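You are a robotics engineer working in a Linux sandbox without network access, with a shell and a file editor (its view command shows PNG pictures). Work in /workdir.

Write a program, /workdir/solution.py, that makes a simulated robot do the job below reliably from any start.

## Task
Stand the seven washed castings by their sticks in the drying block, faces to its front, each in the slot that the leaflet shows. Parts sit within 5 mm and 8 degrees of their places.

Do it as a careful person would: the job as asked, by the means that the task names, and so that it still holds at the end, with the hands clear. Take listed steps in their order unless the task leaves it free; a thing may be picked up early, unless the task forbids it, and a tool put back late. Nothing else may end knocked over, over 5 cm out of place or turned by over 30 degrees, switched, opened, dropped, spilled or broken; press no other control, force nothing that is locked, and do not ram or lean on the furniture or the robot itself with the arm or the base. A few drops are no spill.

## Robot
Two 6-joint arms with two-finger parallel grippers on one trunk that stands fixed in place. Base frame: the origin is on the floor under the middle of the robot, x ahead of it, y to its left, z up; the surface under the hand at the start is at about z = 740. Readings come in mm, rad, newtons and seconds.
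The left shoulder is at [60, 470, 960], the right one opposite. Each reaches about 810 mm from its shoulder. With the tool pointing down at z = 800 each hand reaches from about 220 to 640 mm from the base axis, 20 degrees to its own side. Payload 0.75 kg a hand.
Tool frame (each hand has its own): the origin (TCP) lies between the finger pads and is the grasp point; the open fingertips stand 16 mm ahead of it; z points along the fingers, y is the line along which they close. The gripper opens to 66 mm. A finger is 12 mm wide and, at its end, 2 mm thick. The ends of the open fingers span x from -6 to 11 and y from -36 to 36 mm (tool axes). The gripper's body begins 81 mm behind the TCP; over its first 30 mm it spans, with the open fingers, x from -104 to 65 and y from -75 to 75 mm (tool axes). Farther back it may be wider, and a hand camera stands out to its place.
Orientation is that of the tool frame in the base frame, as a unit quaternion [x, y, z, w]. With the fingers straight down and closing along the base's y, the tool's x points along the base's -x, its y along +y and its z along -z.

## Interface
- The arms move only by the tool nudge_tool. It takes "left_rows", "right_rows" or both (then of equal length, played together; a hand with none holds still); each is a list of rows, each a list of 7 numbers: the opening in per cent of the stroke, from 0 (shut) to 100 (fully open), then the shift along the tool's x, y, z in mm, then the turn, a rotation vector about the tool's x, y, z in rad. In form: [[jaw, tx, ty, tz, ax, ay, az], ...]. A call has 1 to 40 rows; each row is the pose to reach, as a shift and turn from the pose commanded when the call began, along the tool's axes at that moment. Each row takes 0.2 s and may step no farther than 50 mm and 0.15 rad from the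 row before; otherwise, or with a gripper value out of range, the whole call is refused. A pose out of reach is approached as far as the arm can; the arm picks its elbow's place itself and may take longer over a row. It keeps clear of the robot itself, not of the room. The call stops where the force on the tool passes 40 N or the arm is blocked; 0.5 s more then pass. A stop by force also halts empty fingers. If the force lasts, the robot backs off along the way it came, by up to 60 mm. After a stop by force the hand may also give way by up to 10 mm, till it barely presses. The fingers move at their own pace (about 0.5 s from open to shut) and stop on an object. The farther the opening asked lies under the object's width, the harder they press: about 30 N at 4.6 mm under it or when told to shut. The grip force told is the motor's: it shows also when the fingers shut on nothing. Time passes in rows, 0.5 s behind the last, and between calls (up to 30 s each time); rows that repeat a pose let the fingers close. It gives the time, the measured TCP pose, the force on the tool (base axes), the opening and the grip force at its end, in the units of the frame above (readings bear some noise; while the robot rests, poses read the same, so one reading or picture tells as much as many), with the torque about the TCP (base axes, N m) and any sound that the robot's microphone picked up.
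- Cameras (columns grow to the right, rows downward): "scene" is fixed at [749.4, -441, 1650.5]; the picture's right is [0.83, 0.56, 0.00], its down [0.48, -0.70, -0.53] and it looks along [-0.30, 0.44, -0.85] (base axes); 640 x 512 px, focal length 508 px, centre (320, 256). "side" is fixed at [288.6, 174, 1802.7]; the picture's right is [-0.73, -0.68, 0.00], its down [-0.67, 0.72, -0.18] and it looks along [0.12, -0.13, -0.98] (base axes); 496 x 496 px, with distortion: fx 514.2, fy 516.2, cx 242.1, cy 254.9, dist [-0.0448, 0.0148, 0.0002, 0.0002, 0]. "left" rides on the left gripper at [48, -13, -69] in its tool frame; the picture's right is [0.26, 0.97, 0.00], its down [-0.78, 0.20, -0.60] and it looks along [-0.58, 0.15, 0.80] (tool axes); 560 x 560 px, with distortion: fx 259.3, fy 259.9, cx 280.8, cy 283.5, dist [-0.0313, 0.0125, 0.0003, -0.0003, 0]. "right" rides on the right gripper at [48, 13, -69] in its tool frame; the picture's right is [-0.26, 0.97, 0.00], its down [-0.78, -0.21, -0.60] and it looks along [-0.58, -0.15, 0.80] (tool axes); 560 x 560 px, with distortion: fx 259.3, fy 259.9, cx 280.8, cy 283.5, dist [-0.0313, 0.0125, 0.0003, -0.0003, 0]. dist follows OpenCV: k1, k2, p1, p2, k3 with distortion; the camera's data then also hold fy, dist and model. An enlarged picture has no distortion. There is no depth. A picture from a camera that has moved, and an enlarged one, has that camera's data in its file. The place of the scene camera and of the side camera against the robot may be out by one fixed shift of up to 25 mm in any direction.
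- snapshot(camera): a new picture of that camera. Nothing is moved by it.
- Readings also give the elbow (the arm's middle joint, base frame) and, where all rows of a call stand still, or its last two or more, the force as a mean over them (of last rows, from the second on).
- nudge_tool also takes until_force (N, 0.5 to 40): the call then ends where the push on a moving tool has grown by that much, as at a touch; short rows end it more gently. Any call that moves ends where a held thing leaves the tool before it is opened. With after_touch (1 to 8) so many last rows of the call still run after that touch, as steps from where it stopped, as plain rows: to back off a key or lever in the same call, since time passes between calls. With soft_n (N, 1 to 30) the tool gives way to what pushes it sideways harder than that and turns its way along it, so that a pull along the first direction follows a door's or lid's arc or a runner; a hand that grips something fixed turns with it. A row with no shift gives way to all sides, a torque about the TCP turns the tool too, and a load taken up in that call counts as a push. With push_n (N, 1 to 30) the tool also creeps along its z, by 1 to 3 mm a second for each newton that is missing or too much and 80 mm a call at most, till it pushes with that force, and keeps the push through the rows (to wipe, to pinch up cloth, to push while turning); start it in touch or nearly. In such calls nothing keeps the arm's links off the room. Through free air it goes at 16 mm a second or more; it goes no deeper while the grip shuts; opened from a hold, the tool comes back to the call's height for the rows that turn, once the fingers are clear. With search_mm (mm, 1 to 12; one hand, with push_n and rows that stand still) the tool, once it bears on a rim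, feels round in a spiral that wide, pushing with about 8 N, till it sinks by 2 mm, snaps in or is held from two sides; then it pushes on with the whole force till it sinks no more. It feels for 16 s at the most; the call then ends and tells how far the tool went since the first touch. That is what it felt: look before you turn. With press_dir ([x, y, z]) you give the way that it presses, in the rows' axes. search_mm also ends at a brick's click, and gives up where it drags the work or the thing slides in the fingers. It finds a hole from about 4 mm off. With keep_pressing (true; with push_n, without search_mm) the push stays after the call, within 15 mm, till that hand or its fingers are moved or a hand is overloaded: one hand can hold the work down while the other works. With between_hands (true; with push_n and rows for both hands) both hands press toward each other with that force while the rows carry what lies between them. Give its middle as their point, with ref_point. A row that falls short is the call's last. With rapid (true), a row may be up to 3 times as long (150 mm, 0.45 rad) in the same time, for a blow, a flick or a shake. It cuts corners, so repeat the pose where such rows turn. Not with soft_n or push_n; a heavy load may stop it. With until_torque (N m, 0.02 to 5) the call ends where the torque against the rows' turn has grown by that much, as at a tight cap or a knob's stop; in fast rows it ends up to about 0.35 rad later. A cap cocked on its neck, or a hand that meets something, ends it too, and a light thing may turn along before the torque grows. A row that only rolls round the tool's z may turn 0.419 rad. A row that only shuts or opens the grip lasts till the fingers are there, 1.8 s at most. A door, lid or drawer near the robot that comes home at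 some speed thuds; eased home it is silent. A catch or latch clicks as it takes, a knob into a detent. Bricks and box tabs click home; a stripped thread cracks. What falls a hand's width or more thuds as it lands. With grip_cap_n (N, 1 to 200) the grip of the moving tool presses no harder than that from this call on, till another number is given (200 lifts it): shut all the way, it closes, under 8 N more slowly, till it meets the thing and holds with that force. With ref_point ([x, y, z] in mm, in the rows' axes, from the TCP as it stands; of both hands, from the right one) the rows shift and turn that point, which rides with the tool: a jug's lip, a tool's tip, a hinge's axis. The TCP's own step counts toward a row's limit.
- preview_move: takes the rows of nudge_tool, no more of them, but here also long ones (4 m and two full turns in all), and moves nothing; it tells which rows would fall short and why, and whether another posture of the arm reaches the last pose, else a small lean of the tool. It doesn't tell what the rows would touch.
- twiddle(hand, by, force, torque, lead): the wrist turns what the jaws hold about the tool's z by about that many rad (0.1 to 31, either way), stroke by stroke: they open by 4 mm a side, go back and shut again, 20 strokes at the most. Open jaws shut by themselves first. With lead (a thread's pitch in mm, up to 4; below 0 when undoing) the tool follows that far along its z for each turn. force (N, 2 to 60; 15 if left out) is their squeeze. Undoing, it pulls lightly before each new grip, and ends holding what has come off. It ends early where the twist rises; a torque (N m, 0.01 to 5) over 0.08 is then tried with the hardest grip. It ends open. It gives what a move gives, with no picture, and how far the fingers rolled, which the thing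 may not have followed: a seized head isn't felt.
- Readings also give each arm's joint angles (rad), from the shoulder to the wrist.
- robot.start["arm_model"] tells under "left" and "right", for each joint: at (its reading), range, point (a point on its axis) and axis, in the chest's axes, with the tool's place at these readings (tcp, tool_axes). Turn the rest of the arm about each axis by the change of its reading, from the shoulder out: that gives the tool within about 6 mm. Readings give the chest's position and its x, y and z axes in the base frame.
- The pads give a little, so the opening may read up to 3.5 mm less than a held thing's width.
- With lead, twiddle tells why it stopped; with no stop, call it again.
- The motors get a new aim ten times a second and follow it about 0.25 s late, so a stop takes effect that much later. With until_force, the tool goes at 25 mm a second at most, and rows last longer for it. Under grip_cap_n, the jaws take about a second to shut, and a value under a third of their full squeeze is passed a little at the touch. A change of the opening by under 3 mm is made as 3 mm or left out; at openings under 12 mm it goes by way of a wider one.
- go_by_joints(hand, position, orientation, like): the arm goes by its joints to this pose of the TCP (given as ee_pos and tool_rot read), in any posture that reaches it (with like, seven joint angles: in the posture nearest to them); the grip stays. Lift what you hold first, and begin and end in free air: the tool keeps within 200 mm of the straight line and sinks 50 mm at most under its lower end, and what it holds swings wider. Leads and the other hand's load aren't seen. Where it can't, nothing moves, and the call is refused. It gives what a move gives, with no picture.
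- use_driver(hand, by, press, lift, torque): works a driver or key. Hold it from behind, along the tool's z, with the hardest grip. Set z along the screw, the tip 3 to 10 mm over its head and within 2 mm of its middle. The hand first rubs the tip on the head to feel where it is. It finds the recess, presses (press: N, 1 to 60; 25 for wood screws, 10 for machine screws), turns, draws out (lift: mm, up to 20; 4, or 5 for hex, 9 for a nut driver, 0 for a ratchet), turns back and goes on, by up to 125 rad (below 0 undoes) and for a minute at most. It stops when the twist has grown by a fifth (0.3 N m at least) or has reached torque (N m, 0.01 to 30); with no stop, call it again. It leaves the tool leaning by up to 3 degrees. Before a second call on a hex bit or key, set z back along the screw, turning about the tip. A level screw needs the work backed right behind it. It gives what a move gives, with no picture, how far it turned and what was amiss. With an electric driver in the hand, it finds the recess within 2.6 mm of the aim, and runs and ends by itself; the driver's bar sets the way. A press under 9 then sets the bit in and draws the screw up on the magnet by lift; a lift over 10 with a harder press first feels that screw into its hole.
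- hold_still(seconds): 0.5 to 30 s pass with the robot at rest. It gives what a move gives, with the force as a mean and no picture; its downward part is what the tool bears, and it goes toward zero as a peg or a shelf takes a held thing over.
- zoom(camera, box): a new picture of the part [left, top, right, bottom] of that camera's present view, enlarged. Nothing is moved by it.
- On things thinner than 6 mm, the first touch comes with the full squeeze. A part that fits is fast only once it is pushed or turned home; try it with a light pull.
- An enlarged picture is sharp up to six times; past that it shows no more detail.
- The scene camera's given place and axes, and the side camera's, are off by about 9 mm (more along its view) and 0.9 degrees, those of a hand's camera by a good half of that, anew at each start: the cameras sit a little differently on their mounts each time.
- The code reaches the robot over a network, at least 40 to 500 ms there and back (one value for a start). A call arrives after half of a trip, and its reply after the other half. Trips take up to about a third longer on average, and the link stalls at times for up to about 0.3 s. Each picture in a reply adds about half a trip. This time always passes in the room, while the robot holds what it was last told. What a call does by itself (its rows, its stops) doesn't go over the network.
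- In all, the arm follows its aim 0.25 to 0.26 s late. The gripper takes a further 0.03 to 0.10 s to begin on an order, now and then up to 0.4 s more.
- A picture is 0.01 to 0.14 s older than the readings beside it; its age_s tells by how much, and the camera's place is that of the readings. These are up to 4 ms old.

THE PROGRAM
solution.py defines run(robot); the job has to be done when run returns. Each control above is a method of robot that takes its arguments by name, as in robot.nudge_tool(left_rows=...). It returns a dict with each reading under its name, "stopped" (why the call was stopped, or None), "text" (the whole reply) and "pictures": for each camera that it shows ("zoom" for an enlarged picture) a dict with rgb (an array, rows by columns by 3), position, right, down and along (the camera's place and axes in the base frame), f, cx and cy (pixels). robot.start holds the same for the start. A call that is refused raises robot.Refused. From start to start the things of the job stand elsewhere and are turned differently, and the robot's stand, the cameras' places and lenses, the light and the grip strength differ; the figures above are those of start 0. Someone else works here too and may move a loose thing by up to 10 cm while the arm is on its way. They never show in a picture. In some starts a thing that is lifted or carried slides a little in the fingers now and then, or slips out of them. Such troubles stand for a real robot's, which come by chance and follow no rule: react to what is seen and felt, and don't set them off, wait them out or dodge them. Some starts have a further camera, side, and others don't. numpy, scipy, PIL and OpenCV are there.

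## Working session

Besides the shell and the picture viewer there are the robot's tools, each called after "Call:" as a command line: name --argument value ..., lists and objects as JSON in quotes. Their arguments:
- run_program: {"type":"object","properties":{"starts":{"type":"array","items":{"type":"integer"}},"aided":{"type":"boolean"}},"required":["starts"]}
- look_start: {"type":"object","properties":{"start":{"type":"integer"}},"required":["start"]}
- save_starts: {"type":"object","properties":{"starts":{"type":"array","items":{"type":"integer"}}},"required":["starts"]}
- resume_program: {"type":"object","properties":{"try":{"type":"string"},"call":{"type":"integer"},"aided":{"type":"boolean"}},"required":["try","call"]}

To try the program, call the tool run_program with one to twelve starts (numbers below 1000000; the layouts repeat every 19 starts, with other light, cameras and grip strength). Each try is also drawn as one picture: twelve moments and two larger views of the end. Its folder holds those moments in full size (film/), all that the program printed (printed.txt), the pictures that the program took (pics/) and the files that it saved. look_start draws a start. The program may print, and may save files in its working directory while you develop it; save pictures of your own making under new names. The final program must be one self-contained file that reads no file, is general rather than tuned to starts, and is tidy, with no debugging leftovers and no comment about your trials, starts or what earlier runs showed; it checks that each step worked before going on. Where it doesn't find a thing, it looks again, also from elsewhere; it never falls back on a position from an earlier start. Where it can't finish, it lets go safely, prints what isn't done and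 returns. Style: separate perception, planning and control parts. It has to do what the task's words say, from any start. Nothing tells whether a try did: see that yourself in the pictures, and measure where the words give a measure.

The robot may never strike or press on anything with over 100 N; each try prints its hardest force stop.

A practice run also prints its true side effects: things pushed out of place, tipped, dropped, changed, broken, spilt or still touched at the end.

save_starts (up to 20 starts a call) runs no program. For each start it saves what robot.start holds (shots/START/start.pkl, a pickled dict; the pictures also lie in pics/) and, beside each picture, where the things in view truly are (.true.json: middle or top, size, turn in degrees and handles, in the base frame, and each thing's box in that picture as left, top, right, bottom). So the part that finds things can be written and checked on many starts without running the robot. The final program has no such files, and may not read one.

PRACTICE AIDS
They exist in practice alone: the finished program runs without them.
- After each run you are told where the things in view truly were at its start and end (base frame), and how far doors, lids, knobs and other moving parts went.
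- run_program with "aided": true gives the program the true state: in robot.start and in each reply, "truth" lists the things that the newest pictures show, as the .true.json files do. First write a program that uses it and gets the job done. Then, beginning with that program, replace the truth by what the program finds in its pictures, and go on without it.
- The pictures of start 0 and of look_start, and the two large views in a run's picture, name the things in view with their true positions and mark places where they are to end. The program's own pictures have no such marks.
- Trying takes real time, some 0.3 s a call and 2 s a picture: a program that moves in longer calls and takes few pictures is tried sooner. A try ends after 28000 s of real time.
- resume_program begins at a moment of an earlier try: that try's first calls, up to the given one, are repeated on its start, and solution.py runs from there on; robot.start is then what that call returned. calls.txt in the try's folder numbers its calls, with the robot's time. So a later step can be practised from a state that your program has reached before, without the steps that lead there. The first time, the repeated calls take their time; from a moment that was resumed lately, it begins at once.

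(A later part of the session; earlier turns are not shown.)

```bash
cd /workdir && cat src/00_head* src/10_things* src/20_geometry* src/30_view*
```

```text
"""Stand seven washed castings, by their sticks, in the drying block.

The file has five parts: what the things look like, small geometry helpers, perception, planning and control;
the job itself comes last.  Lengths are in mm and angles in rad.  Poses are 4x4 matrices.  The world frame is
the work board's: its origin lies on the floor under the board's middle, x points away from the robot, y to
the left and z up.
"""
import copy
import functools
import itertools
from dataclasses import dataclass, replace

import cv2
import numpy as np
from scipy import ndimage
from scipy.linalg import block_diag
from scipy.optimize import least_squares, linprog, minimize
from scipy.spatial import ConvexHull
from scipy.spatial.transform import Rotation

DEG = np.pi / 180



def trace(*words):
    pass

# ======================================================================================================
# The things
# ======================================================================================================

TABLE_Z, BOARD_Z, RAIL_Z, BLOCK_Z = 740.0, 751.0, 760.0, 791.0
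BOARD_HALF = np.array([115.0, 450.0])
GRID_ORIGIN, GRID_PITCH, BOLD_EVERY = np.array([15.0, 0.0]), 10.0, 5
RAIL_WIDTH = 8.0
# Each pair of rails: x of the near and of the far one, y of their right and left ends.
RAILS = ((-30.0, 52.0, 240.0, 420.0), (-100.0, -13.0, -120.0, 160.0), (-30.0, 52.0, -430.0, -250.0))

BLOCK_HALF = np.array([40.0, 180.0])
SLOT_FRAME_HALF = np.array([5.6, 9.5])
DOT_OFFSET, DOT_RADIUS = 20.0, 6.93
SLOT_DEPTH, MARK_THICKNESS = 25.0, 0.2

STICK_HALF_WIDTH, STICK_HALF_THICK = 4.95, 1.0
STICK_CLEAN, STICK_LENGTH = 64.0, 112.0
FACE_Z = 6.5


@dataclass(frozen=True)
class Casting:
    """A casting on its stick.  Its frame: origin at the stick's tip, x up the stick, z out of the face."""
    name: str
    colour: str
    outline: tuple
    stick_top: float
    slot: tuple
    step: int


def _mirrored(points):
    return tuple((x, -y) for x, y in reversed(points))


def _symmetric(half):
    return half + _mirrored(half)


_WALL = ((91.5, -24.4), (129.0, -24.4), (129.0, -19.5), (102.0, 23.0), (102.0, 31.6), (91.5, 31.6))
_STONE_PORTAL = _symmetric(((120.3, 22.0), (114.3, 22.0), (114.3, 46.3), (52.5, 46.3), (52.5, 32.3), (57.0, 33.5),
                            (70.0, 37.3), (80.0, 38.3), (88.0, 37.0), (94.0, 33.0), (99.0, 26.0), (102.5, 16.0),
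                            (104.0, 5.0)))
_BRICK_PORTAL = _symmetric(((115.0, 51.7), (48.5, 51.7), (48.5, 28.5), (60.0, 32.5), (72.0, 34.3), (82.0, 32.5),
                            (89.0, 27.0), (94.0, 18.0), (97.4, 5.0)))
_BRIDGE = _symmetric(((115.0, 63.2), (50.0, 63.2), (50.0, 36.2), (85.5, 36.2), (91.5, 26.0), (95.5, 15.0), (97.3, 5.0)))

# The leaflet: step 2 fills the back row, step 3 the front row.  Slots are given in the block's frame (x to its
# back, y to the left as seen from its front); the dot beside each slot has the colour of its casting.
CASTINGS = (
    Casting("left-hand stone wall", "stone", _WALL, 91.5, (22.0, 135.0), 2),
    Casting("right-hand stone wall", "stone", _mirrored(_WALL), 91.5, (22.0, 45.0), 2),
    Casting("left-hand brick wall", "brick", _WALL, 91.5, (22.0, -45.0), 2),
    Casting("right-hand brick wall", "brick", _mirrored(_WALL), 91.5, (22.0, -135.0), 2),
    Casting("stone portal", "stone", _STONE_PORTAL, 100.0, (-22.0, 125.0), 3),
    Casting("brick portal", "brick", _BRICK_PORTAL, 97.5, (-22.0, 12.0), 3),
    Casting("bridge face", "sand", _BRIDGE, 97.5, (-22.0, -118.0), 3),
)


# Brightness, red-green and yellow-blue tone against the mat (see tones), and how far each may stray.
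COLOURS = {
    "stick": ((-0.2, 0.245, 0.11), (0.5, 0.06, 0.05)),
    "held stick": ((-0.9, 0.30, 0.16), (1.2, 0.13, 0.10)),
    "wash": ((-0.95, 0.21, -0.33), (0.6, 0.12, 0.12)),
    "stone": ((-0.65, 0.10, -0.11), (0.6, 0.06, 0.07)),
    "brick": ((-0.55, 0.69, 0.21), (0.7, 0.22, 0.14)),
    "sand": ((-0.3, 0.18, 0.27), (0.5, 0.08, 0.10)),
    "block": ((-0.6, 0.26, 0.165), (0.6, 0.08, 0.06)),
    "frame": ((-1.5, 0.06, 0.0), (1.0, 0.14, 0.11)),
    "stone dot": ((-0.3, 0.03, -0.05), (0.8, 0.11, 0.11)),
    "brick dot": ((-0.5, 0.62, 0.16), (0.8, 0.2, 0.15)),
    "sand dot": ((-0.2, 0.16, 0.25), (0.7, 0.08, 0.08)),
}

# The outline that a hand's camera sees of a finger's end, in the tool frame, y counted from the pad outwards.
FINGER_OUTLINE = np.array([[12.2, 9.0, -4.0], [9.2, 2.4, 10.7], [7.5, 1.1, 16.2], [-2.9, 1.0, 16.1], [-9.7, 2.8, -4.0]])
FINGER_BODY = np.vstack([FINGER_OUTLINE, [[7.5, 3.0, 16.2], [19.0, 26.0, -42.0], [19.0, 1.0, -42.0], [-25.0, 5.0, -50.0],
                                          [-25.0, 30.0, -50.0]]])
FINGER_ROOT = np.array([[x, y, z] for x, z in ((20.0, -36.0), (0.0, -40.0), (22.0, -50.0)) for y in (6.0, 45.0)])
FULL_OPENING = 66.0
PAD = np.array([2.0, 0.0, 9.0])

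# The hand as convex pieces, each with the room that it needs.  A piece is a list of cross-sections
# (z, least x, greatest x, least y, greatest y) in the tool frame; a finger's y counts from its pad outwards.
FINGER_PIECES = ((0.5, ((16.2, -3, 7.5, 0, 3), (-4, -10, 12.2, 0, 10))),
                 (3.0, ((-4, -10, 12.2, 0, 10), (-45, -25, 20, 0, 32), (-81, -25, 22, 0, 45))))
HAND_PIECES = ((8.0, ((-81, -30, 35, -75, 75), (-111, -30, 35, -75, 75))),
               (7.0, ((-58, 36, 65, -32, 32), (-111, 30, 65, -32, 32))),
               (9.0, ((-80, -66, -60, -22, 22), (-96, -104, -25, -22, 22), (-117, -112, -25, -22, 22), (-145, -70, -25, -22, 22))),
               (10.0, ((-111, -38, 38, -38, 38), (-235, -38, 38, -38, 38))))
# The plate that the robot stands on: its front and its top, in the base frame.
STAND_X, STAND_Z = 190.0, 833.0

# ======================================================================================================
# Geometry
# ======================================================================================================

def frame(position=(0, 0, 0), rotation=None):
    pose = np.eye(4)
    pose[:3, 3] = position
    if rotation is not None:
        pose[:3, :3] = rotation
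    return pose


def turn(vector):
    """The rotation matrix of a rotation vector."""
    return cv2.Rodrigues(np.asarray(vector, float))[0]


def turn_vector(rotation):
    return Rotation.from_matrix(rotation).as_rotvec()


def flat(x, y, yaw, z=0.0):
    return frame((x, y, z), turn((0, 0, yaw)))


def yaw_of(pose):
    return np.arctan2(pose[1, 0], pose[0, 0])


def inverse(pose):
    return frame(-pose[:3, 3] @ pose[:3, :3], pose[:3, :3].T)


def apply(pose, points):
    return np.asarray(points, float) @ pose[:3, :3].T + pose[:3, 3]


def nudged(pose, change):
    """The pose shifted by change[:3] and turned about its own origin by change[3:], both in the outer axes."""
    return frame(pose[:3, 3] + change[:3], turn(change[3:]) @ pose[:3, :3])


def difference(pose, start):
    """The change that nudges start to pose."""
    return np.r_[pose[:3, 3] - start[:3, 3], turn_vector(pose[:3, :3] @ start[:3, :3].T)]


def raised(pose, height):
    return frame(pose[:3, 3] + (0, 0, height), pose[:3, :3])


def unit(vectors):
    return vectors / np.maximum(np.linalg.norm(vectors, axis=-1, keepdims=True), 1e-12)


def at_height(points, z):
    points = np.asarray(points, float)
    return np.concatenate([points, np.broadcast_to(z, points.shape[:-1])[..., None]], axis=-1)


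def rectangle(centre, half):
    return np.asarray(centre) + np.array([[-1, -1], [1, -1], [1, 1], [-1, 1]]) * half


def along_line(corners, step, margin=0.0, closed=True):
    """Evenly spread points on a polygon's sides, clear of its corners, and the sides' directions there."""
    corners = np.asarray(corners, float)
    points, directions = [], []
    for a, b in zip(corners if closed else corners[:-1], np.roll(corners, -1, axis=0)):
        length = np.linalg.norm(b - a)
        count = max(1, round((length - 2 * margin) / step))
        distances = margin + (np.arange(count) + 0.5) * (length - 2 * margin) / count
        points.append(a + distances[:, None] * unit(b - a))
        directions.append(np.tile(unit(b - a), (count, 1)))
    return np.vstack(points), np.vstack(directions)


def rail_outlines():
    return [rectangle((x, (y0 + y1) / 2), np.array([RAIL_WIDTH, y1 - y0]) / 2)
            for near, far, y0, y1 in RAILS for x in (near, far)]



def circle(centre, radius, start=0.0, end=2 * np.pi, count=17):
    angles = np.linspace(start, end, count)
    return np.asarray(centre) + radius * np.c_[np.cos(angles), np.sin(angles)]


def stick_outline(length):
    """The stick from its round tip up to this length, counter-clockwise as every outline here."""
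    tip = circle((STICK_HALF_WIDTH, 0), STICK_HALF_WIDTH, np.pi / 2, 3 * np.pi / 2, 17)
    return np.vstack([(length, STICK_HALF_WIDTH), tip, (length, -STICK_HALF_WIDTH)])


def edges_of(outline, z, step, margin=0.0, closed=True):
    points, ways = along_line(outline, step, margin, closed)
    return at_height(points, z), at_height(ways, 0.0)

# ======================================================================================================
# Perception
# ======================================================================================================

def picture_pose(picture):
    """The camera's pose as the robot tells it (x right, y down, z along the view)."""
    u, _, vt = np.linalg.svd(np.column_stack([picture["right"], picture["down"], picture["along"]]))
    return frame(picture["position"], u @ vt)


class View:
    """A picture with its lens, the camera's pose, and a mask of what the fingers hide."""

    def __init__(self, picture, pose):
        self.rgb = np.asarray(picture["rgb"], np.float32)
        self.tone = None
        self.focal = np.array([picture["f"], picture.get("fy", picture["f"])])
        self.centre = np.array([picture["cx"], picture["cy"]]) - 0.5
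        self.dist = np.array(picture.get("dist", np.zeros(5)), float)
        self.pose = pose
        self.clear = np.ones(self.rgb.shape[:2], np.float32)

    def at(self, pose):
        other = copy.copy(self)
        other.pose = pose
        return other

    def project(self, points):
        local = (points - self.pose[:3, 3]) @ self.pose[:3, :3]
        depth = np.maximum(local[..., 2], 1e-3)
        x, y = local[..., 0] / depth, local[..., 1] / depth
        k1, k2, p1, p2, _ = self.dist
        r2 = np.minimum(x * x + y * y, 4.0)
        gain = 1 + k1 * r2 + k2 * r2 * r2
        bent = np.stack([x * gain + 2 * p1 * x * y + p2 * (r2 + 2 * x * x),
                         y * gain + 2 * p2 * x * y + p1 * (r2 + 2 * y * y)], axis=-1)
        return np.clip(bent * self.focal + self.centre, -9e3, 9e3)

    def rays(self, pixels):
        """The directions of pixels in the camera's own axes."""
        bent = ((pixels - self.centre) / self.focal).reshape(-1, 1, 2)
        return at_height(cv2.undistortPoints(bent, np.eye(3), self.dist).reshape(-1, 2), 1.0)

    def sample(self, image, pixels):
        """An image's values at these pixels; zero outside it."""
        shape = pixels.shape[:-1]
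        count = int(np.prod(shape))
        packed = np.zeros((-(-max(count, 1) // 1024) * 1024, 2), np.float32)
        packed[:count] = pixels.reshape(-1, 2)
        values = cv2.remap(image, packed.reshape(-1, 1024, 2), None, cv2.INTER_LINEAR)
        return values.reshape(len(packed), -1)[:count].reshape(shape + image.shape[2:])

    def sees(self, points):
        return self.sample(self.clear, self.project(points)) > 0.99


def on_plane(camera, rays, z):
    """Where rays, given in the camera's axes, meet the level plane at height z."""
    directions = rays @ camera[:3, :3].T
    return camera[:3, 3] + directions * ((z - camera[2, 3]) / np.minimum(directions[:, 2], -1e-3))[:, None]


def tones(rgb, white):
    """Brightness, red-green and yellow-blue tone of each pixel, as logarithms against the mat's grey."""
    red, green, blue = np.moveaxis(np.log((rgb + 6) / (white + 6)), -1, 0)
    return np.stack([(red + green + blue) / 3, red - green, green - blue], axis=-1).astype(np.float32)


def mat_colour(view):
    """The mat is the coolest of the bright things in a picture of the board."""
    pixels = cv2.GaussianBlur(view.rgb, (0, 0), 2)[view.clear > 0.99]
    level = pixels.mean(axis=1)
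    pixels = pixels[level > 0.7 * np.percentile(level, 90)]
    warmth = np.log(pixels[:, 0] / np.maximum(pixels[:, 2], 1))
    return np.median(pixels[warmth < np.percentile(warmth, 3) + 0.04], axis=0)



def set_tones(view, cast):
    """Give a view its tones.  cast is the mat's colour in this camera; the exposure changes from picture to picture."""
    smooth = cv2.GaussianBlur(view.rgb, (0, 0), 1.0)
    tone = tones(smooth, cast)
    levels = tone[..., 0][(np.hypot(tone[..., 1], tone[..., 2]) < 0.05) & (view.clear > 0.99)]
    if len(levels) < 3000:
        levels = tone[..., 0][view.clear > 0.99] + 0.15
    view.tone = tones(smooth, cast * np.exp(np.percentile(levels, 70)))


def likeness(view, colour):
    """How well each pixel has this colour, from 0 to 1."""
    middle, stray = np.float32(COLOURS[colour])
    return 1 / (1 + (((view.tone - middle) / stray) ** 2).sum(axis=-1) ** 2)


def tint(view, colour):
    """How far each pixel's tone has gone from grey (0) towards this colour (1), whatever its brightness."""
    tone = np.float32(COLOURS[colour][0][1:])
    return view.tone[..., 1:] @ tone / (tone @ tone)
```

```bash
cd /workdir && cat src/32_edges* src/34_board* src/36_find*
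```

```text
# ---- fitting a model's edges to a picture ------------------------------------------------------------

def edge_points(view, image, points, ways, reach, blur):
    """Look across each edge, reach pixels to both sides, for the image's steepest step.

    A one-channel image has to fall towards the right of an edge's way; one of three channels may change in any
    way.  Gives the steps' pixels, the edges' normals and the steps' heights.
    """
    pixels = view.project(points)
    along = unit(view.project(points + 0.1 * ways) - pixels)
    normals = along[:, ::-1] * (-1, 1)
    margin = int(np.ceil(6 * blur))
    offsets = np.arange(-2 * int(reach) - margin - 2, 2 * int(reach) + margin + 3) / 2
    spots = (pixels[:, None, None] + offsets[:, None, None] * normals[:, None, None]
             + np.linspace(-3, 3, 7)[:, None] * blur * along[:, None, None])
    slopes = ndimage.gaussian_filter1d(view.sample(image, spots).mean(axis=2), 2 * blur, axis=1, order=1) * 5 * blur
    slopes = -slopes if image.ndim == 2 else np.linalg.norm(slopes, axis=-1)
    clear = view.sample(view.clear, spots[:, :, 3]) > 0.99
    clear = ndimage.minimum_filter1d(clear, margin + 1, axis=1)[:, margin:-margin]
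    slopes, offsets = slopes[:, margin:-margin], offsets[margin:-margin]
    peaks = (slopes[:, 1:-1] >= slopes[:, :-2]) & (slopes[:, 1:-1] > slopes[:, 2:]) & clear[:, 1:-1]
    merit = peaks * slopes[:, 1:-1] * np.exp(-0.5 * (offsets[1:-1] / reach) ** 2)
    rows, best = np.arange(len(points)), np.argmax(merit, axis=1) + 1
    before, peak, after = (slopes[rows, best + k] for k in (-1, 0, 1))
    shift = offsets[best] + 0.25 * (after - before) / np.maximum(2 * peak - before - after, 1e-9)
    heights = np.where((merit.max(axis=1) > 0) & clear[:, len(offsets) // 2], peak, 0.0)
    return pixels + normals * np.where(heights > 0, shift, 0)[:, None], normals, heights


def derivative(function, at, steps):
    value = function(at)
    return np.column_stack([(function(at + step) - value) / step.sum() for step in np.diag(steps)])


def settle(misses, start, doubt, noise):
    """The change, with zero as its prior and doubt as that prior's covariance, that makes the misses small.

    Gives the change, its covariance and which of the misses fit.
    """
    change, firmness = start, np.linalg.inv(doubt)
    steps = 0.01 * np.sqrt(np.diag(doubt))
    for width in (8, 4, 2, 1.5, 1.5):
        values, slopes = misses(change) / noise, derivative(misses, change, steps) / np.reshape(noise, (-1, 1))
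        weighted = slopes.T / (1 + (values / width) ** 2)
        spread = np.linalg.inv(weighted @ slopes + firmness)
        change = change - spread @ (weighted @ values + firmness @ change)
    return change, spread, np.abs(misses(change) / noise) < 2.5


def fit_edges(groups, doubt, reaches, noise=0.3):
    """Fit a model to pictures.

    Each group is (view, image, least step, model); model(change) gives its edge points, their ways and the view's
    pose.  reaches and noise are in mm.  Gives the change, its covariance and the share of each group that fits.
    """
    change = np.zeros(len(doubt))
    for reach in reaches:
        found = []
        for view, image, least, model in groups:
            points, ways, pose = model(change)
            scale = view.focal[0] / np.median(np.linalg.norm(points - pose[:3, 3], axis=1))
            pixels, normals, heights = edge_points(view.at(pose), image, points, ways, max(2.0, reach * scale),
                                                   float(np.clip(0.1 * reach * scale, 1.0, 3.0)))
            found.append((heights > least, pixels, normals, scale, view.at(pose).sees(points).sum()))

        def misses(change):
            values = []
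            for (view, _, _, model), (used, pixels, normals, scale, _) in zip(groups, found):
                points, _, pose = model(change)
                values.append(((view.at(pose).project(points) - pixels) * normals).sum(axis=1)[used] / scale)
            return np.concatenate(values)

        counts = [used.sum() for used, *_ in found]
        noises = np.repeat(np.maximum(np.broadcast_to(noise, len(groups)), reach / 6), counts)
        change, spread, fits = settle(misses, change, doubt, noises)
    parts = np.split(fits, np.cumsum(counts)[:-1])
    return change, spread, [part.sum() / max(seen, 0.3 * len(used)) for part, (used, *_, seen) in zip(parts, found)]


def spread_of(shift, angle):
    """The covariance of a pose that is in doubt by this shift and this angle along each axis."""
    return np.diag(np.r_[np.broadcast_to(shift, 3), np.broadcast_to(angle, 3)] ** 2)


# ---- the camera's place on the hand, from the fingers' outlines ----------------------------------------

def on_finger(points, opening, side):
    return (points + (0, opening / 2, 0)) * (1, side, 1)


def hide_fingers(view, mount, opening):
    """Mark in a hand camera's view what the fingers hide."""
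    hidden = np.zeros(view.clear.shape, np.uint8)
    for side, shape in itertools.product((1, -1), (FINGER_BODY, FINGER_ROOT)):
        corners = on_finger(shape, opening, side)
        points = np.vstack([np.linspace(a, b, 5) for a, b in itertools.combinations(corners, 2)])
        cv2.fillConvexPoly(hidden, cv2.convexHull(np.int32(view.at(mount).project(points))), 1)
    hidden[max(0, int(view.centre[1] + 0.45 * view.focal[1])):] = 1
    margin = 2 * int(view.focal[0] / 130) + 1
    view.clear = 1 - cv2.dilate(hidden, np.ones((margin, margin))).astype(np.float32)


def locate_mount(views, openings):
    """The camera's pose in the tool frame, from views, in that frame, of the fingers before something bright."""
    points, ways = along_line(FINGER_OUTLINE, 2.5, 0.5, closed=False)
    greys = [cv2.GaussianBlur(view.rgb.mean(axis=2), (0, 0), 1.0) for view in views]
    greys = [np.minimum(grey / np.percentile(grey, 70), 0.7) for grey in greys]

    def contrast(shift):
        total = 0.0
        for view, grey, opening, side in ((*seen, side) for seen in zip(views, greys, openings) for side in (1, -1)):
            moved, edge = view.at(nudged(view.pose, np.r_[shift, 0, 0, 0])), on_finger(points, opening, side)
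            pixels = moved.project(edge)
            across = side * unit(moved.project(edge + 0.1 * ways * (1, side, 1)) - pixels)[:, ::-1] * (-1, 1)
            steps = np.array([4, 8, 14])[:, None, None] * across
            total += ((view.sample(grey, pixels + steps) - view.sample(grey, pixels - steps))
                      * view.sample(view.clear, pixels - steps)).sum()
        return total

    sight = views[0].pose[:3, :3]
    tries = itertools.product(np.arange(-12, 13, 2), np.arange(-12, 13, 2), np.arange(-20, 21, 5))
    shift = max((sight @ np.array(shift) for shift in tries), key=contrast)
    start = nudged(views[0].pose, np.r_[shift, 0, 0, 0])
    groups = [(view, -side * grey, 0.1, lambda change, opening=opening, side=side:
               (on_finger(points, opening, side), ways * (1, side, 1), nudged(start, change)))
              for view, grey, opening in zip(views, greys, openings) for side in (1, -1)]
    change, _, shares = fit_edges(groups, spread_of(6.0, 0.25 * DEG), (3.0, 1.5, 0.7), noise=0.15)
    return nudged(start, change) if min(shares) > 0.5 else None

# ---- the camera's pose, from the grid on the board ---------------------------------------------------

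def mat_mask(view):
    tone = cv2.GaussianBlur(view.tone, (0, 0), 1.1)
    return (np.hypot(tone[..., 1], tone[..., 2]) < 0.085) & (tone[..., 0] > -0.9) & (view.clear > 0.99)


def grid_points(view, mask):
    """Points on thin bright lines: their rays, the normals of the planes through those lines, their strengths."""
    sigma = float(np.clip(0.7 * view.focal[0] / (view.pose[2, 3] - BOARD_Z), 1.1, 3.0))
    grey = np.log(view.rgb.mean(axis=2) + 8)
    gx, gy, xx, xy, yy = (ndimage.gaussian_filter(grey, sigma, order=order)
                          for order in ((0, 1), (1, 0), (0, 2), (1, 1), (2, 0)))
    spread = np.hypot((xx - yy) / 2, xy)
    across, lengthwise = spread - (xx + yy) / 2, spread + (xx + yy) / 2
    angle = 0.5 * np.arctan2(-2 * ndimage.gaussian_filter(xy, 1.5 * sigma), ndimage.gaussian_filter(yy - xx, 1.5 * sigma))
    normal = np.stack([np.cos(angle), np.sin(angle)], axis=-1)
    offset = (gx * normal[..., 0] + gy * normal[..., 1]) / np.maximum(across, 1e-9)
    keep = (ndimage.binary_erosion(mask, iterations=int(2 * sigma) + 1) & (np.abs(offset) < 0.55)
            & (across * sigma ** 2 > 0.004) & (np.abs(lengthwise) < 0.5 * across))
    normal = normal[keep]
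    pixels, ways = np.argwhere(keep)[:, ::-1] + offset[keep][:, None] * normal, normal[:, ::-1] * (-1, 1)
    spots = pixels + sigma * (np.array([0, -3, 3])[:, None, None, None] * normal + np.arange(-4, 5, 2)[:, None, None] * ways)
    middle, *sides = np.median(view.sample(ndimage.gaussian_filter(grey, 0.7 * sigma), spots), axis=1)
    strength = middle - np.maximum(*sides)
    if (strength > 0.01).sum() < 200:
        return None
    rays = view.rays(pixels)
    planes = unit(np.cross(rays, view.rays(pixels + ways)))
    spots = on_plane(view.pose, rays, BOARD_Z)
    strength *= np.linalg.norm(spots - view.pose[:3, 3], axis=1) < 1.8 * (view.pose[2, 3] - BOARD_Z)
    strength *= np.abs(spots[:, 0]) < BOARD_HALF[0] - 14
    best = np.argsort(-strength)[:min(6000, (strength > max(0.01, 0.2 * np.percentile(strength, 90))).sum())]
    return (rays[best], planes[best], strength[best]) if len(best) >= 200 else None


def fit_grid(camera, doubt, rays, planes):
    """The camera's pose up to whole grid squares and its covariance; each point's axis, its line, and whether it is on it."""
    index = np.arange(len(rays))
    normals, sights = planes @ camera[:3, :3].T, unit(rays) @ camera[:3, :3].T
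    runs = np.argmin(np.abs(normals[:, :2]), axis=1)
    axis = 1 - runs

    def slants(angles):
        rotation = turn(angles).T
        return (normals @ rotation)[index, runs] / np.sqrt(1 - (sights @ rotation)[index, runs] ** 2)

    def squares(change):
        spots = on_plane(nudged(camera, change), rays, BOARD_Z)[index, axis]
        return (spots - GRID_ORIGIN[axis]) / GRID_PITCH

    def phases(free, chosen):
        waves = chosen * np.exp(2j * np.pi * squares(np.r_[0, 0, free]))
        return np.array([waves[axis == 0].sum(), waves[axis == 1].sum()]) / chosen.sum()

    def discord(free, chosen):
        return free @ np.linalg.solve(doubt[2:, 2:], free) / 2 - 40 * np.abs(phases(free, chosen)).sum()

    def misses(change):
        return ((squares(change) + 0.5) % 1 - 0.5) * GRID_PITCH

    angles = settle(slants, np.zeros(3), doubt[3:, 3:] / 15, 0.03)[0]
    straight = np.abs(slants(angles)) < 0.2
    if straight.sum() < 150:
        return None
    spots = on_plane(camera, rays, BOARD_Z)
    distance = np.linalg.norm(spots - np.median(spots[straight], axis=0), axis=1)
    inner = straight & (distance <= np.percentile(distance[straight], 40))
    heights = np.arange(-0.2, 0.2, 0.004) * (camera[2, 3] - BOARD_Z)
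    free = min((np.r_[height, angles] for height in heights), key=lambda free: discord(free, inner))
    for chosen in (inner, straight):
        simplex = np.vstack([free, free + np.diag([1.5, *np.full(3, 0.4 * DEG)])])
        free = minimize(discord, free, args=(chosen,), method="Nelder-Mead", options=dict(initial_simplex=simplex, xatol=0.1, fatol=0.01)).x
    change = np.r_[-np.angle(phases(free, straight)) / (2 * np.pi) * GRID_PITCH, free]
    good = straight & (np.abs(misses(change)) < 1.2)
    if good.mean() < 0.45 or min(good[axis == 0].sum(), good[axis == 1].sum()) < 60:
        return None
    fit = least_squares(lambda change: misses(change)[good], change, loss="cauchy", f_scale=0.5, x_scale=[1] * 3 + [0.01] * 3)
    spread = np.linalg.pinv(fit.jac.T @ fit.jac) * 0.35 ** 2 * good.sum() / 40
    return nudged(camera, fit.x), spread, axis, np.round(squares(fit.x)).astype(int), good


def board_landmarks():
    """Pairs of points, one on the mat and one just off it, along the board's rim and the rails."""
    points, ways = along_line(rectangle((0, 0), BOARD_HALF), 8)
    outward = ways[:, ::-1] * (1, -1)
    on_mat, off_mat = [at_height(points - 4 * outward, BOARD_Z)], [at_height(points + 7 * outward, BOARD_Z)]
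    for outline in rail_outlines():
        points, ways = along_line(outline, 4)
        outward = ways[:, ::-1] * (1, -1)
        on_mat.append(at_height(points + 9 * outward, RAIL_Z))
        off_mat.append(at_height(points - 4 * outward, RAIL_Z))
    return np.vstack(on_mat), np.vstack(off_mat)


def locate_on_board(view, doubt):
    """The camera's pose from the mat's grid, and its covariance; or None.  doubt is that of the view's own pose."""
    mask = mat_mask(view)
    lines = grid_points(view, mask)
    fit = lines and fit_grid(view.pose, doubt + spread_of(1.0, 0.3 * DEG), *lines[:2])
    if fit is None:
        return None
    strength, (camera, spread, axis, line, good) = lines[2], fit
    stray = 4 + 1.5 * np.sqrt(np.diag(doubt)[:2].max())
    bold = np.zeros((2, BOLD_EVERY))
    for a, k in itertools.product(range(2), range(BOLD_EVERY)):
        chosen = good & (axis == a) & ((line + k) % BOLD_EVERY == 0)
        if chosen.sum() > 15:
            bold[a, k] = np.log(np.median(strength[chosen]) / np.median(strength[good & (axis == a)]))
    on_mat, off_mat = board_landmarks()
    mat = mask.astype(np.float32)
    other = view.clear * (1 - mat)

    def score(steps):
        shifted = view.at(nudged(camera, np.r_[GRID_PITCH * np.array(steps), 0, 0, 0, 0]))
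        on, off = shifted.project(on_mat), shifted.project(off_mat)
        agreement = (view.sample(mat, on) * view.sample(other, off) - view.sample(mat, off)).sum()
        strayed = np.linalg.norm(shifted.pose[:2, 3] - view.pose[:2, 3]) / stray
        return agreement / 12 + 15 * (bold[0, steps[0] % BOLD_EVERY] + bold[1, steps[1] % BOLD_EVERY]) - strayed ** 2 / 2

    reach = int(3 * stray / GRID_PITCH) + 1
    steps = max(itertools.product(range(-reach, reach + 1), repeat=2), key=score)
    return nudged(camera, np.r_[GRID_PITCH * np.array(steps), 0, 0, 0, 0]), spread



# ---- finding the castings and the block --------------------------------------------------------------

MAP_STEP = 2.0


def top_map(views, colours, z, centre, half):
    """A map of the plane at height z: +1 where the views show a colour, -1 where they don't, 0 where none looks."""
    corner = np.asarray(centre) - half
    cells = np.moveaxis(np.mgrid[:int(2 * half[0] / MAP_STEP), :int(2 * half[1] / MAP_STEP)], 0, -1)
    points = at_height(corner + MAP_STEP * cells, z)
    total, weights = np.zeros(points.shape[:2] + (len(colours),)), np.full(points.shape[:2], 1e-3)
    for view in views:
        weight = view.sees(points) * unit(view.pose[:3, 3] - points)[..., 2] ** 4
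        maps = np.stack([likeness(view, colour) for colour in colours], axis=-1)
        total += weight[..., None] * (2 * view.sample(maps, view.project(points)) - 1)
        weights += weight
    return np.float32(total / weights[..., None]), corner


def stencil(patches, channels, yaw):
    """A pattern that rewards each patch's colour within it and punishes that colour just around it."""
    turned = [np.asarray(outline) @ turn((0, 0, yaw))[:2, :2].T / MAP_STEP for _, outline, _ in patches]
    corner = np.floor(np.vstack(turned).min(axis=0)) - 5
    size = np.int32(np.vstack(turned).max(axis=0) - corner + 6)
    pattern = np.zeros((*size, channels), np.float32)
    for (channel, _, weight), outline in zip(patches, turned):
        fine = cv2.fillPoly(np.zeros(4 * size, np.float32), [np.int32(4 * (outline - corner)[:, ::-1] + 2)], 1)
        inside = cv2.resize(fine, tuple(size[::-1]), interpolation=cv2.INTER_AREA)
        around = cv2.dilate(inside, np.ones((7, 7))) - cv2.dilate(inside, np.ones((2, 2)))
        pattern[..., channel] += weight / 2 * (inside / inside.sum() - around / around.sum())
    return pattern, corner


def best_match(views, patches, z, centre, half, yaws):
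    """The level pose at which patches of (colour, outline, weight) match the views best, and how well (up to 1)."""
    colours = sorted({colour for colour, _, _ in patches})
    patches = [(colours.index(colour), outline, weight) for colour, outline, weight in patches]
    extent = np.linalg.norm(np.vstack([outline for _, outline, _ in patches]), axis=1).max() + 16
    ground, origin = top_map(views, colours, z, centre, np.asarray(half) + extent)
    best = (-1.0, None)
    for yaw in yaws:
        pattern, corner = stencil(patches, len(colours), yaw)
        scores = cv2.matchTemplate(ground, pattern, cv2.TM_CCORR)
        places = origin + MAP_STEP * (np.moveaxis(np.indices(scores.shape), 0, -1) - corner)
        scores[(np.abs(places - centre) > half).any(axis=-1)] = -1
        cell = np.unravel_index(np.argmax(scores), scores.shape)
        if scores[cell] > best[0]:
            best = (scores[cell], flat(*places[cell], yaw))
    return best


def floor_height(points):
    """The height of the table or the board under these points."""
    return np.where((np.abs(points[:, :2]) < BOARD_HALF).all(axis=1), BOARD_Z, TABLE_Z)


def ground_height(points, lying):
    """The height of the table, the board, a rail or one of the lying castings under these points."""
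    heights = floor_height(points)
    for outline in rail_outlines():
        heights[((points[:, :2] > outline[0]) & (points[:, :2] < outline[2])).all(axis=1)] = RAIL_Z
    for casting, pose in lying:
        face = apply(pose, at_height(casting.outline, FACE_Z))
        over = [cv2.pointPolygonTest(np.float32(face[:, :2]), point[:2].tolist(), False) > 0 for point in points]
        heights[over] = face[:, 2].mean()
    return heights


def resting(casting, pose, shift=0.0, lying=()):
    """The pose of a casting that lies face up here, tilted as it would come to rest that much farther along its stick."""
    level = flat(*pose[:2, 3], yaw_of(pose))
    under = np.vstack([at_height(along_line(casting.outline, 3.0)[0], STICK_HALF_THICK),
                       at_height(along_line(stick_outline(STICK_LENGTH), 3.0)[0], -STICK_HALF_THICK)])
    moments = cv2.moments(np.float32(casting.outline))
    balance = 0.88 * moments["m10"] / moments["m00"] + 0.12 * STICK_LENGTH / 2
    ground = ground_height(apply(level, under + (shift, 0, 0)), lying)
    height, pitch, roll = linprog([1, balance, 0], -np.c_[np.ones(len(under)), under[:, :2]], under[:, 2] - ground,
                                  bounds=(None, None)).x
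    return level @ frame((0, 0, height), turn((np.arctan(roll), -np.arctan(pitch), 0)))


def tilt_of(pose):
    return np.arccos(np.clip(pose[2, 2], -1, 1))


def silhouette(outline, bottom, top, step, margin, eye, closed=True):
    """Edge points of a plate's outline as seen from eye: on its nearer face, or on the other where its side shows."""
    near, far = (top, bottom) if eye[2] > (top + bottom) / 2 else (bottom, top)
    points, ways = edges_of(outline, near, step, margin, closed)
    points[np.cross(ways, eye - points)[:, 2] < 0, 2] = far
    return points, ways


def stick_silhouette(length, eye):
    """Edge points of a stick, closer together at its tip."""
    return joined(silhouette(outline, -STICK_HALF_THICK, STICK_HALF_THICK, step, 0.0, eye, closed=False)
                  for outline, step in ((stick_outline(length), 2.0), (stick_outline(length)[4:-4], 0.45)))


def fit_lying(view, casting, pose, reaches):
    """Fit a lying casting's outline and its stick's to a view.  Gives its pose and the shares of both that fit."""
    def model(points, ways):
        return lambda change: (apply(moved_about(pose, 50, change), points), ways @ pose[:3, :3].T, view.pose)

    eye = apply(inverse(pose), view.pose[:3, 3])
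    groups = [(view, tint(view, casting.colour), 0.3, model(*silhouette(casting.outline, STICK_HALF_THICK, FACE_Z, 3.0, 0.8, eye))),
              (view, view.tone * np.float32([0.15, 1, 1]), 0.07, model(*stick_silhouette(STICK_CLEAN - 4, eye)))]
    freedom = 0.03 if tilt_of(pose) < 0.2 * DEG and abs(pose[2, 3] - RAIL_Z) < 2 else 1.5
    doubt = spread_of((4, 4, freedom), np.array([freedom, freedom, 4]) * DEG)
    change, _, shares = fit_edges(groups, doubt, reaches, noise=(0.6, 0.15))
    return moved_about(pose, 50, change), np.array(shares)


def fit_casting(view, casting, pose, lying):
    """Refine a lying casting's pose, trying each way in which it may rest there, also on others.  None if it isn't there."""
    for reaches in ((7.0, 3.5, 2.0), (3.0, 1.5, 0.8, 0.6)):
        starts = []
        for under, shift in itertools.product(((), lying), (0, -5, 5)):
            start = resting(casting, pose, shift, under)
            if all(np.linalg.norm(difference(start, other)[3:]) > 2 * DEG for other in starts):
                starts.append(start)
        fits = [fit_lying(view, casting, start, reaches) for start in starts]
        pose, shares = max(fits, key=lambda fit: fit[1] @ (0.3, 1) - 0.15 * (tilt_of(fit[0]) > 3 * DEG))
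    trace("fit casting", pose[:3, 3].round(1), (turn_vector(pose[:3, :3]) / DEG).round(1), [np.round(f[1], 2) for f in fits])
    return pose if shares[1] > 0.45 else None


def match_casting(views, casting, centre, half, yaws):
    """How well a casting, face up with its stick's tip within half of centre, matches the views at best, and where."""
    patches = [(casting.colour, casting.outline, 0.55), ("stick", stick_outline(STICK_CLEAN), 0.35),
               ("wash", rectangle((casting.stick_top - 9, 0), np.array([8, STICK_HALF_WIDTH])), 0.1)]
    score, pose = best_match(views, patches, RAIL_Z + 3, centre, half, yaws)
    trace("match", casting.name, round(score, 2), pose[:2, 3], round(yaw_of(pose) / DEG))
    return score, resting(casting, pose, -3)


def without_things(view, things):
    """A view in which things, each given by points of its hull, count as unseen."""
    view = view.at(view.pose)
    view.clear = view.clear.copy()
    for points in things:
        cv2.fillConvexPoly(view.clear, cv2.convexHull(np.int32(view.project(points))), 0)
    return view


def find_castings(views, castings):
    """The poses of those of these castings that the views show lying, the surest taken first."""
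    found = {}
    for yaws, least in ((np.arange(-24, 25, 4), 0.58), (np.arange(0, 360, 5), 0.42)):
        matches = {}
        while len(found) < len(castings):
            for casting in set(castings) - set(found) - set(matches):
                matches[casting] = match_casting(views, casting, (0, 0), BOARD_HALF + (110, 80), yaws * DEG)
            casting = max(matches, key=lambda casting: matches[casting][0])
            score, pose = matches.pop(casting)
            if score < least:
                break
            found[casting] = pose
            views = [without_things(view, [apply(pose, at_height(casting.outline, FACE_Z)),
                                           apply(pose, at_height(stick_outline(casting.stick_top), 0.0))]) for view in views]
            matches = {other: match for other, match in matches.items() if np.linalg.norm(match[1][:2, 3] - pose[:2, 3]) > 60}
    return found


def joined(edges):
    return tuple(np.vstack(column) for column in zip(*edges))


def dot_of(casting):
    return np.add(casting.slot, (0, DOT_OFFSET))


def block_groups(view, block, poses):
    """The groups for fit_edges that show the block; poses(change) gives the block's pose and the camera's."""
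    eye, top = apply(inverse(block), view.pose[:3, 3]), BLOCK_Z + MARK_THICKNESS
    frames = joined(silhouette(rectangle(casting.slot, SLOT_FRAME_HALF), BLOCK_Z, top, 1.2, 0.8, eye) for casting in CASTINGS)
    dots = joined(edges_of(circle(dot_of(casting), DOT_RADIUS / np.cos(np.pi / 28), count=29), top, 9.0, closed=False)
                  for casting in CASTINGS)
    rim = edges_of(rectangle((0, 0), BLOCK_HALF), BLOCK_Z, 5.0, 3.0)

    def model(points, ways):
        shown = view.sees(apply(block, points))

        def edges(change):
            pose, camera = poses(change)
            return apply(pose, points[shown]), ways[shown] @ pose[:3, :3].T, camera
        return edges if shown.sum() > 8 else None

    groups = [(view, -view.rgb[..., 0], 10, model(*frames)), (view, view.rgb, 15, model(*dots)), (view, view.rgb, 15, model(*rim))]
    return [group for group in groups if group[3] is not None]


def search_block_marks(view, block, reach):
    """The shift of the camera, within reach (x, y, z), at which the slots' frames and dots best cover their colours."""
    marks = []
    for casting in CASTINGS:
        ring = [along_line(rectangle(casting.slot, SLOT_FRAME_HALF + out), 12.0)[0] for out in (-1.3, 2.5)]
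        marks += [("frame", *ring), (casting.colour + " dot", *(circle(dot_of(casting), r, count=7)[1:] for r in (4.5, 10.0)))]
    maps = {colour: likeness(view, colour) * view.clear for colour in {"block", *(mark[0] for mark in marks)}}

    def scores(shifts):
        def cover(colour, points):
            return view.sample(maps[colour], view.project(apply(block, at_height(points, BLOCK_Z)) - shifts[:, None])).mean(axis=1)
        return sum(cover(colour, inside) * cover("block", around) for colour, inside, around in marks)

    best = np.zeros(3)
    for half, step in ((np.asarray(reach), np.array([3.0, 2.5, 1.5])), (np.full(3, 3.0), np.full(3, 0.6))):
        shifts = best + np.array(list(itertools.product(*(np.arange(-h, h + s, s) for h, s in zip(half, step)))))
        found = scores(shifts)
        best = shifts[np.argmax(found)]
    trace("block marks", best, found.max())
    return best if found.max() > 0.9 else None


def locate_at_block(view, block, doubt):
    """The camera's pose from the marks on the block, and its covariance.  doubt is that of the view's own pose."""
    start = view.pose
    if np.sqrt(np.diag(doubt)[:3].max()) > 1.5:
        shift = search_block_marks(view, block, np.clip(5 * np.sqrt(np.diag(doubt)[:3]), 6, 22))
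        if shift is None:
            return None
        start = nudged(start, np.r_[shift, 0, 0, 0])
    groups = block_groups(view.at(start), block, lambda change: (block, nudged(start, change)))
    if len(groups) < 2:
        return None
    change, spread, shares = fit_edges(groups, 4 * doubt + spread_of(1.0, 0.3 * DEG), (3.0, 2.0, 1.2, 0.7, 0.5), noise=0.12)
    trace("block shares", np.round(shares, 2))
    return (nudged(start, change), 9 * spread) if np.mean(shares[:2]) > 0.35 else None


def fit_block(views, pose):
    """Refine the block's pose from views whose own poses are known.  None if it isn't there."""
    groups = [group for view in views for group in block_groups(view, pose, lambda c, view=view: (nudged(pose, c), view.pose))]
    if not groups:
        return None
    change, _, shares = fit_edges(groups, spread_of((5, 5, 0.05), np.array([1e-3, 1e-3, 2]) * DEG), (5.0, 2.5, 1.5), noise=0.5)
    trace("block shares", np.round(shares, 2))
    return nudged(pose, change) if np.median(shares) > 0.5 else None


def find_block(views):
    """The block's pose, wherever on the board it stands, or None."""
    patches = [("block", rectangle((0, 0), BLOCK_HALF), 0.6)]
    patches += [("block", rectangle(casting.slot, SLOT_FRAME_HALF), -0.03) for casting in CASTINGS]
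    patches += [("brick", circle(dot_of(casting), DOT_RADIUS), 0.06) for casting in CASTINGS if casting.colour == "brick"]
    score, pose = best_match(views, patches, BLOCK_Z, (0, 0), np.array([200, 300]), np.arange(-20, 21, 2) * DEG)
    trace("match block", score)
    return fit_block(views, pose) if score > 0.08 else None
```

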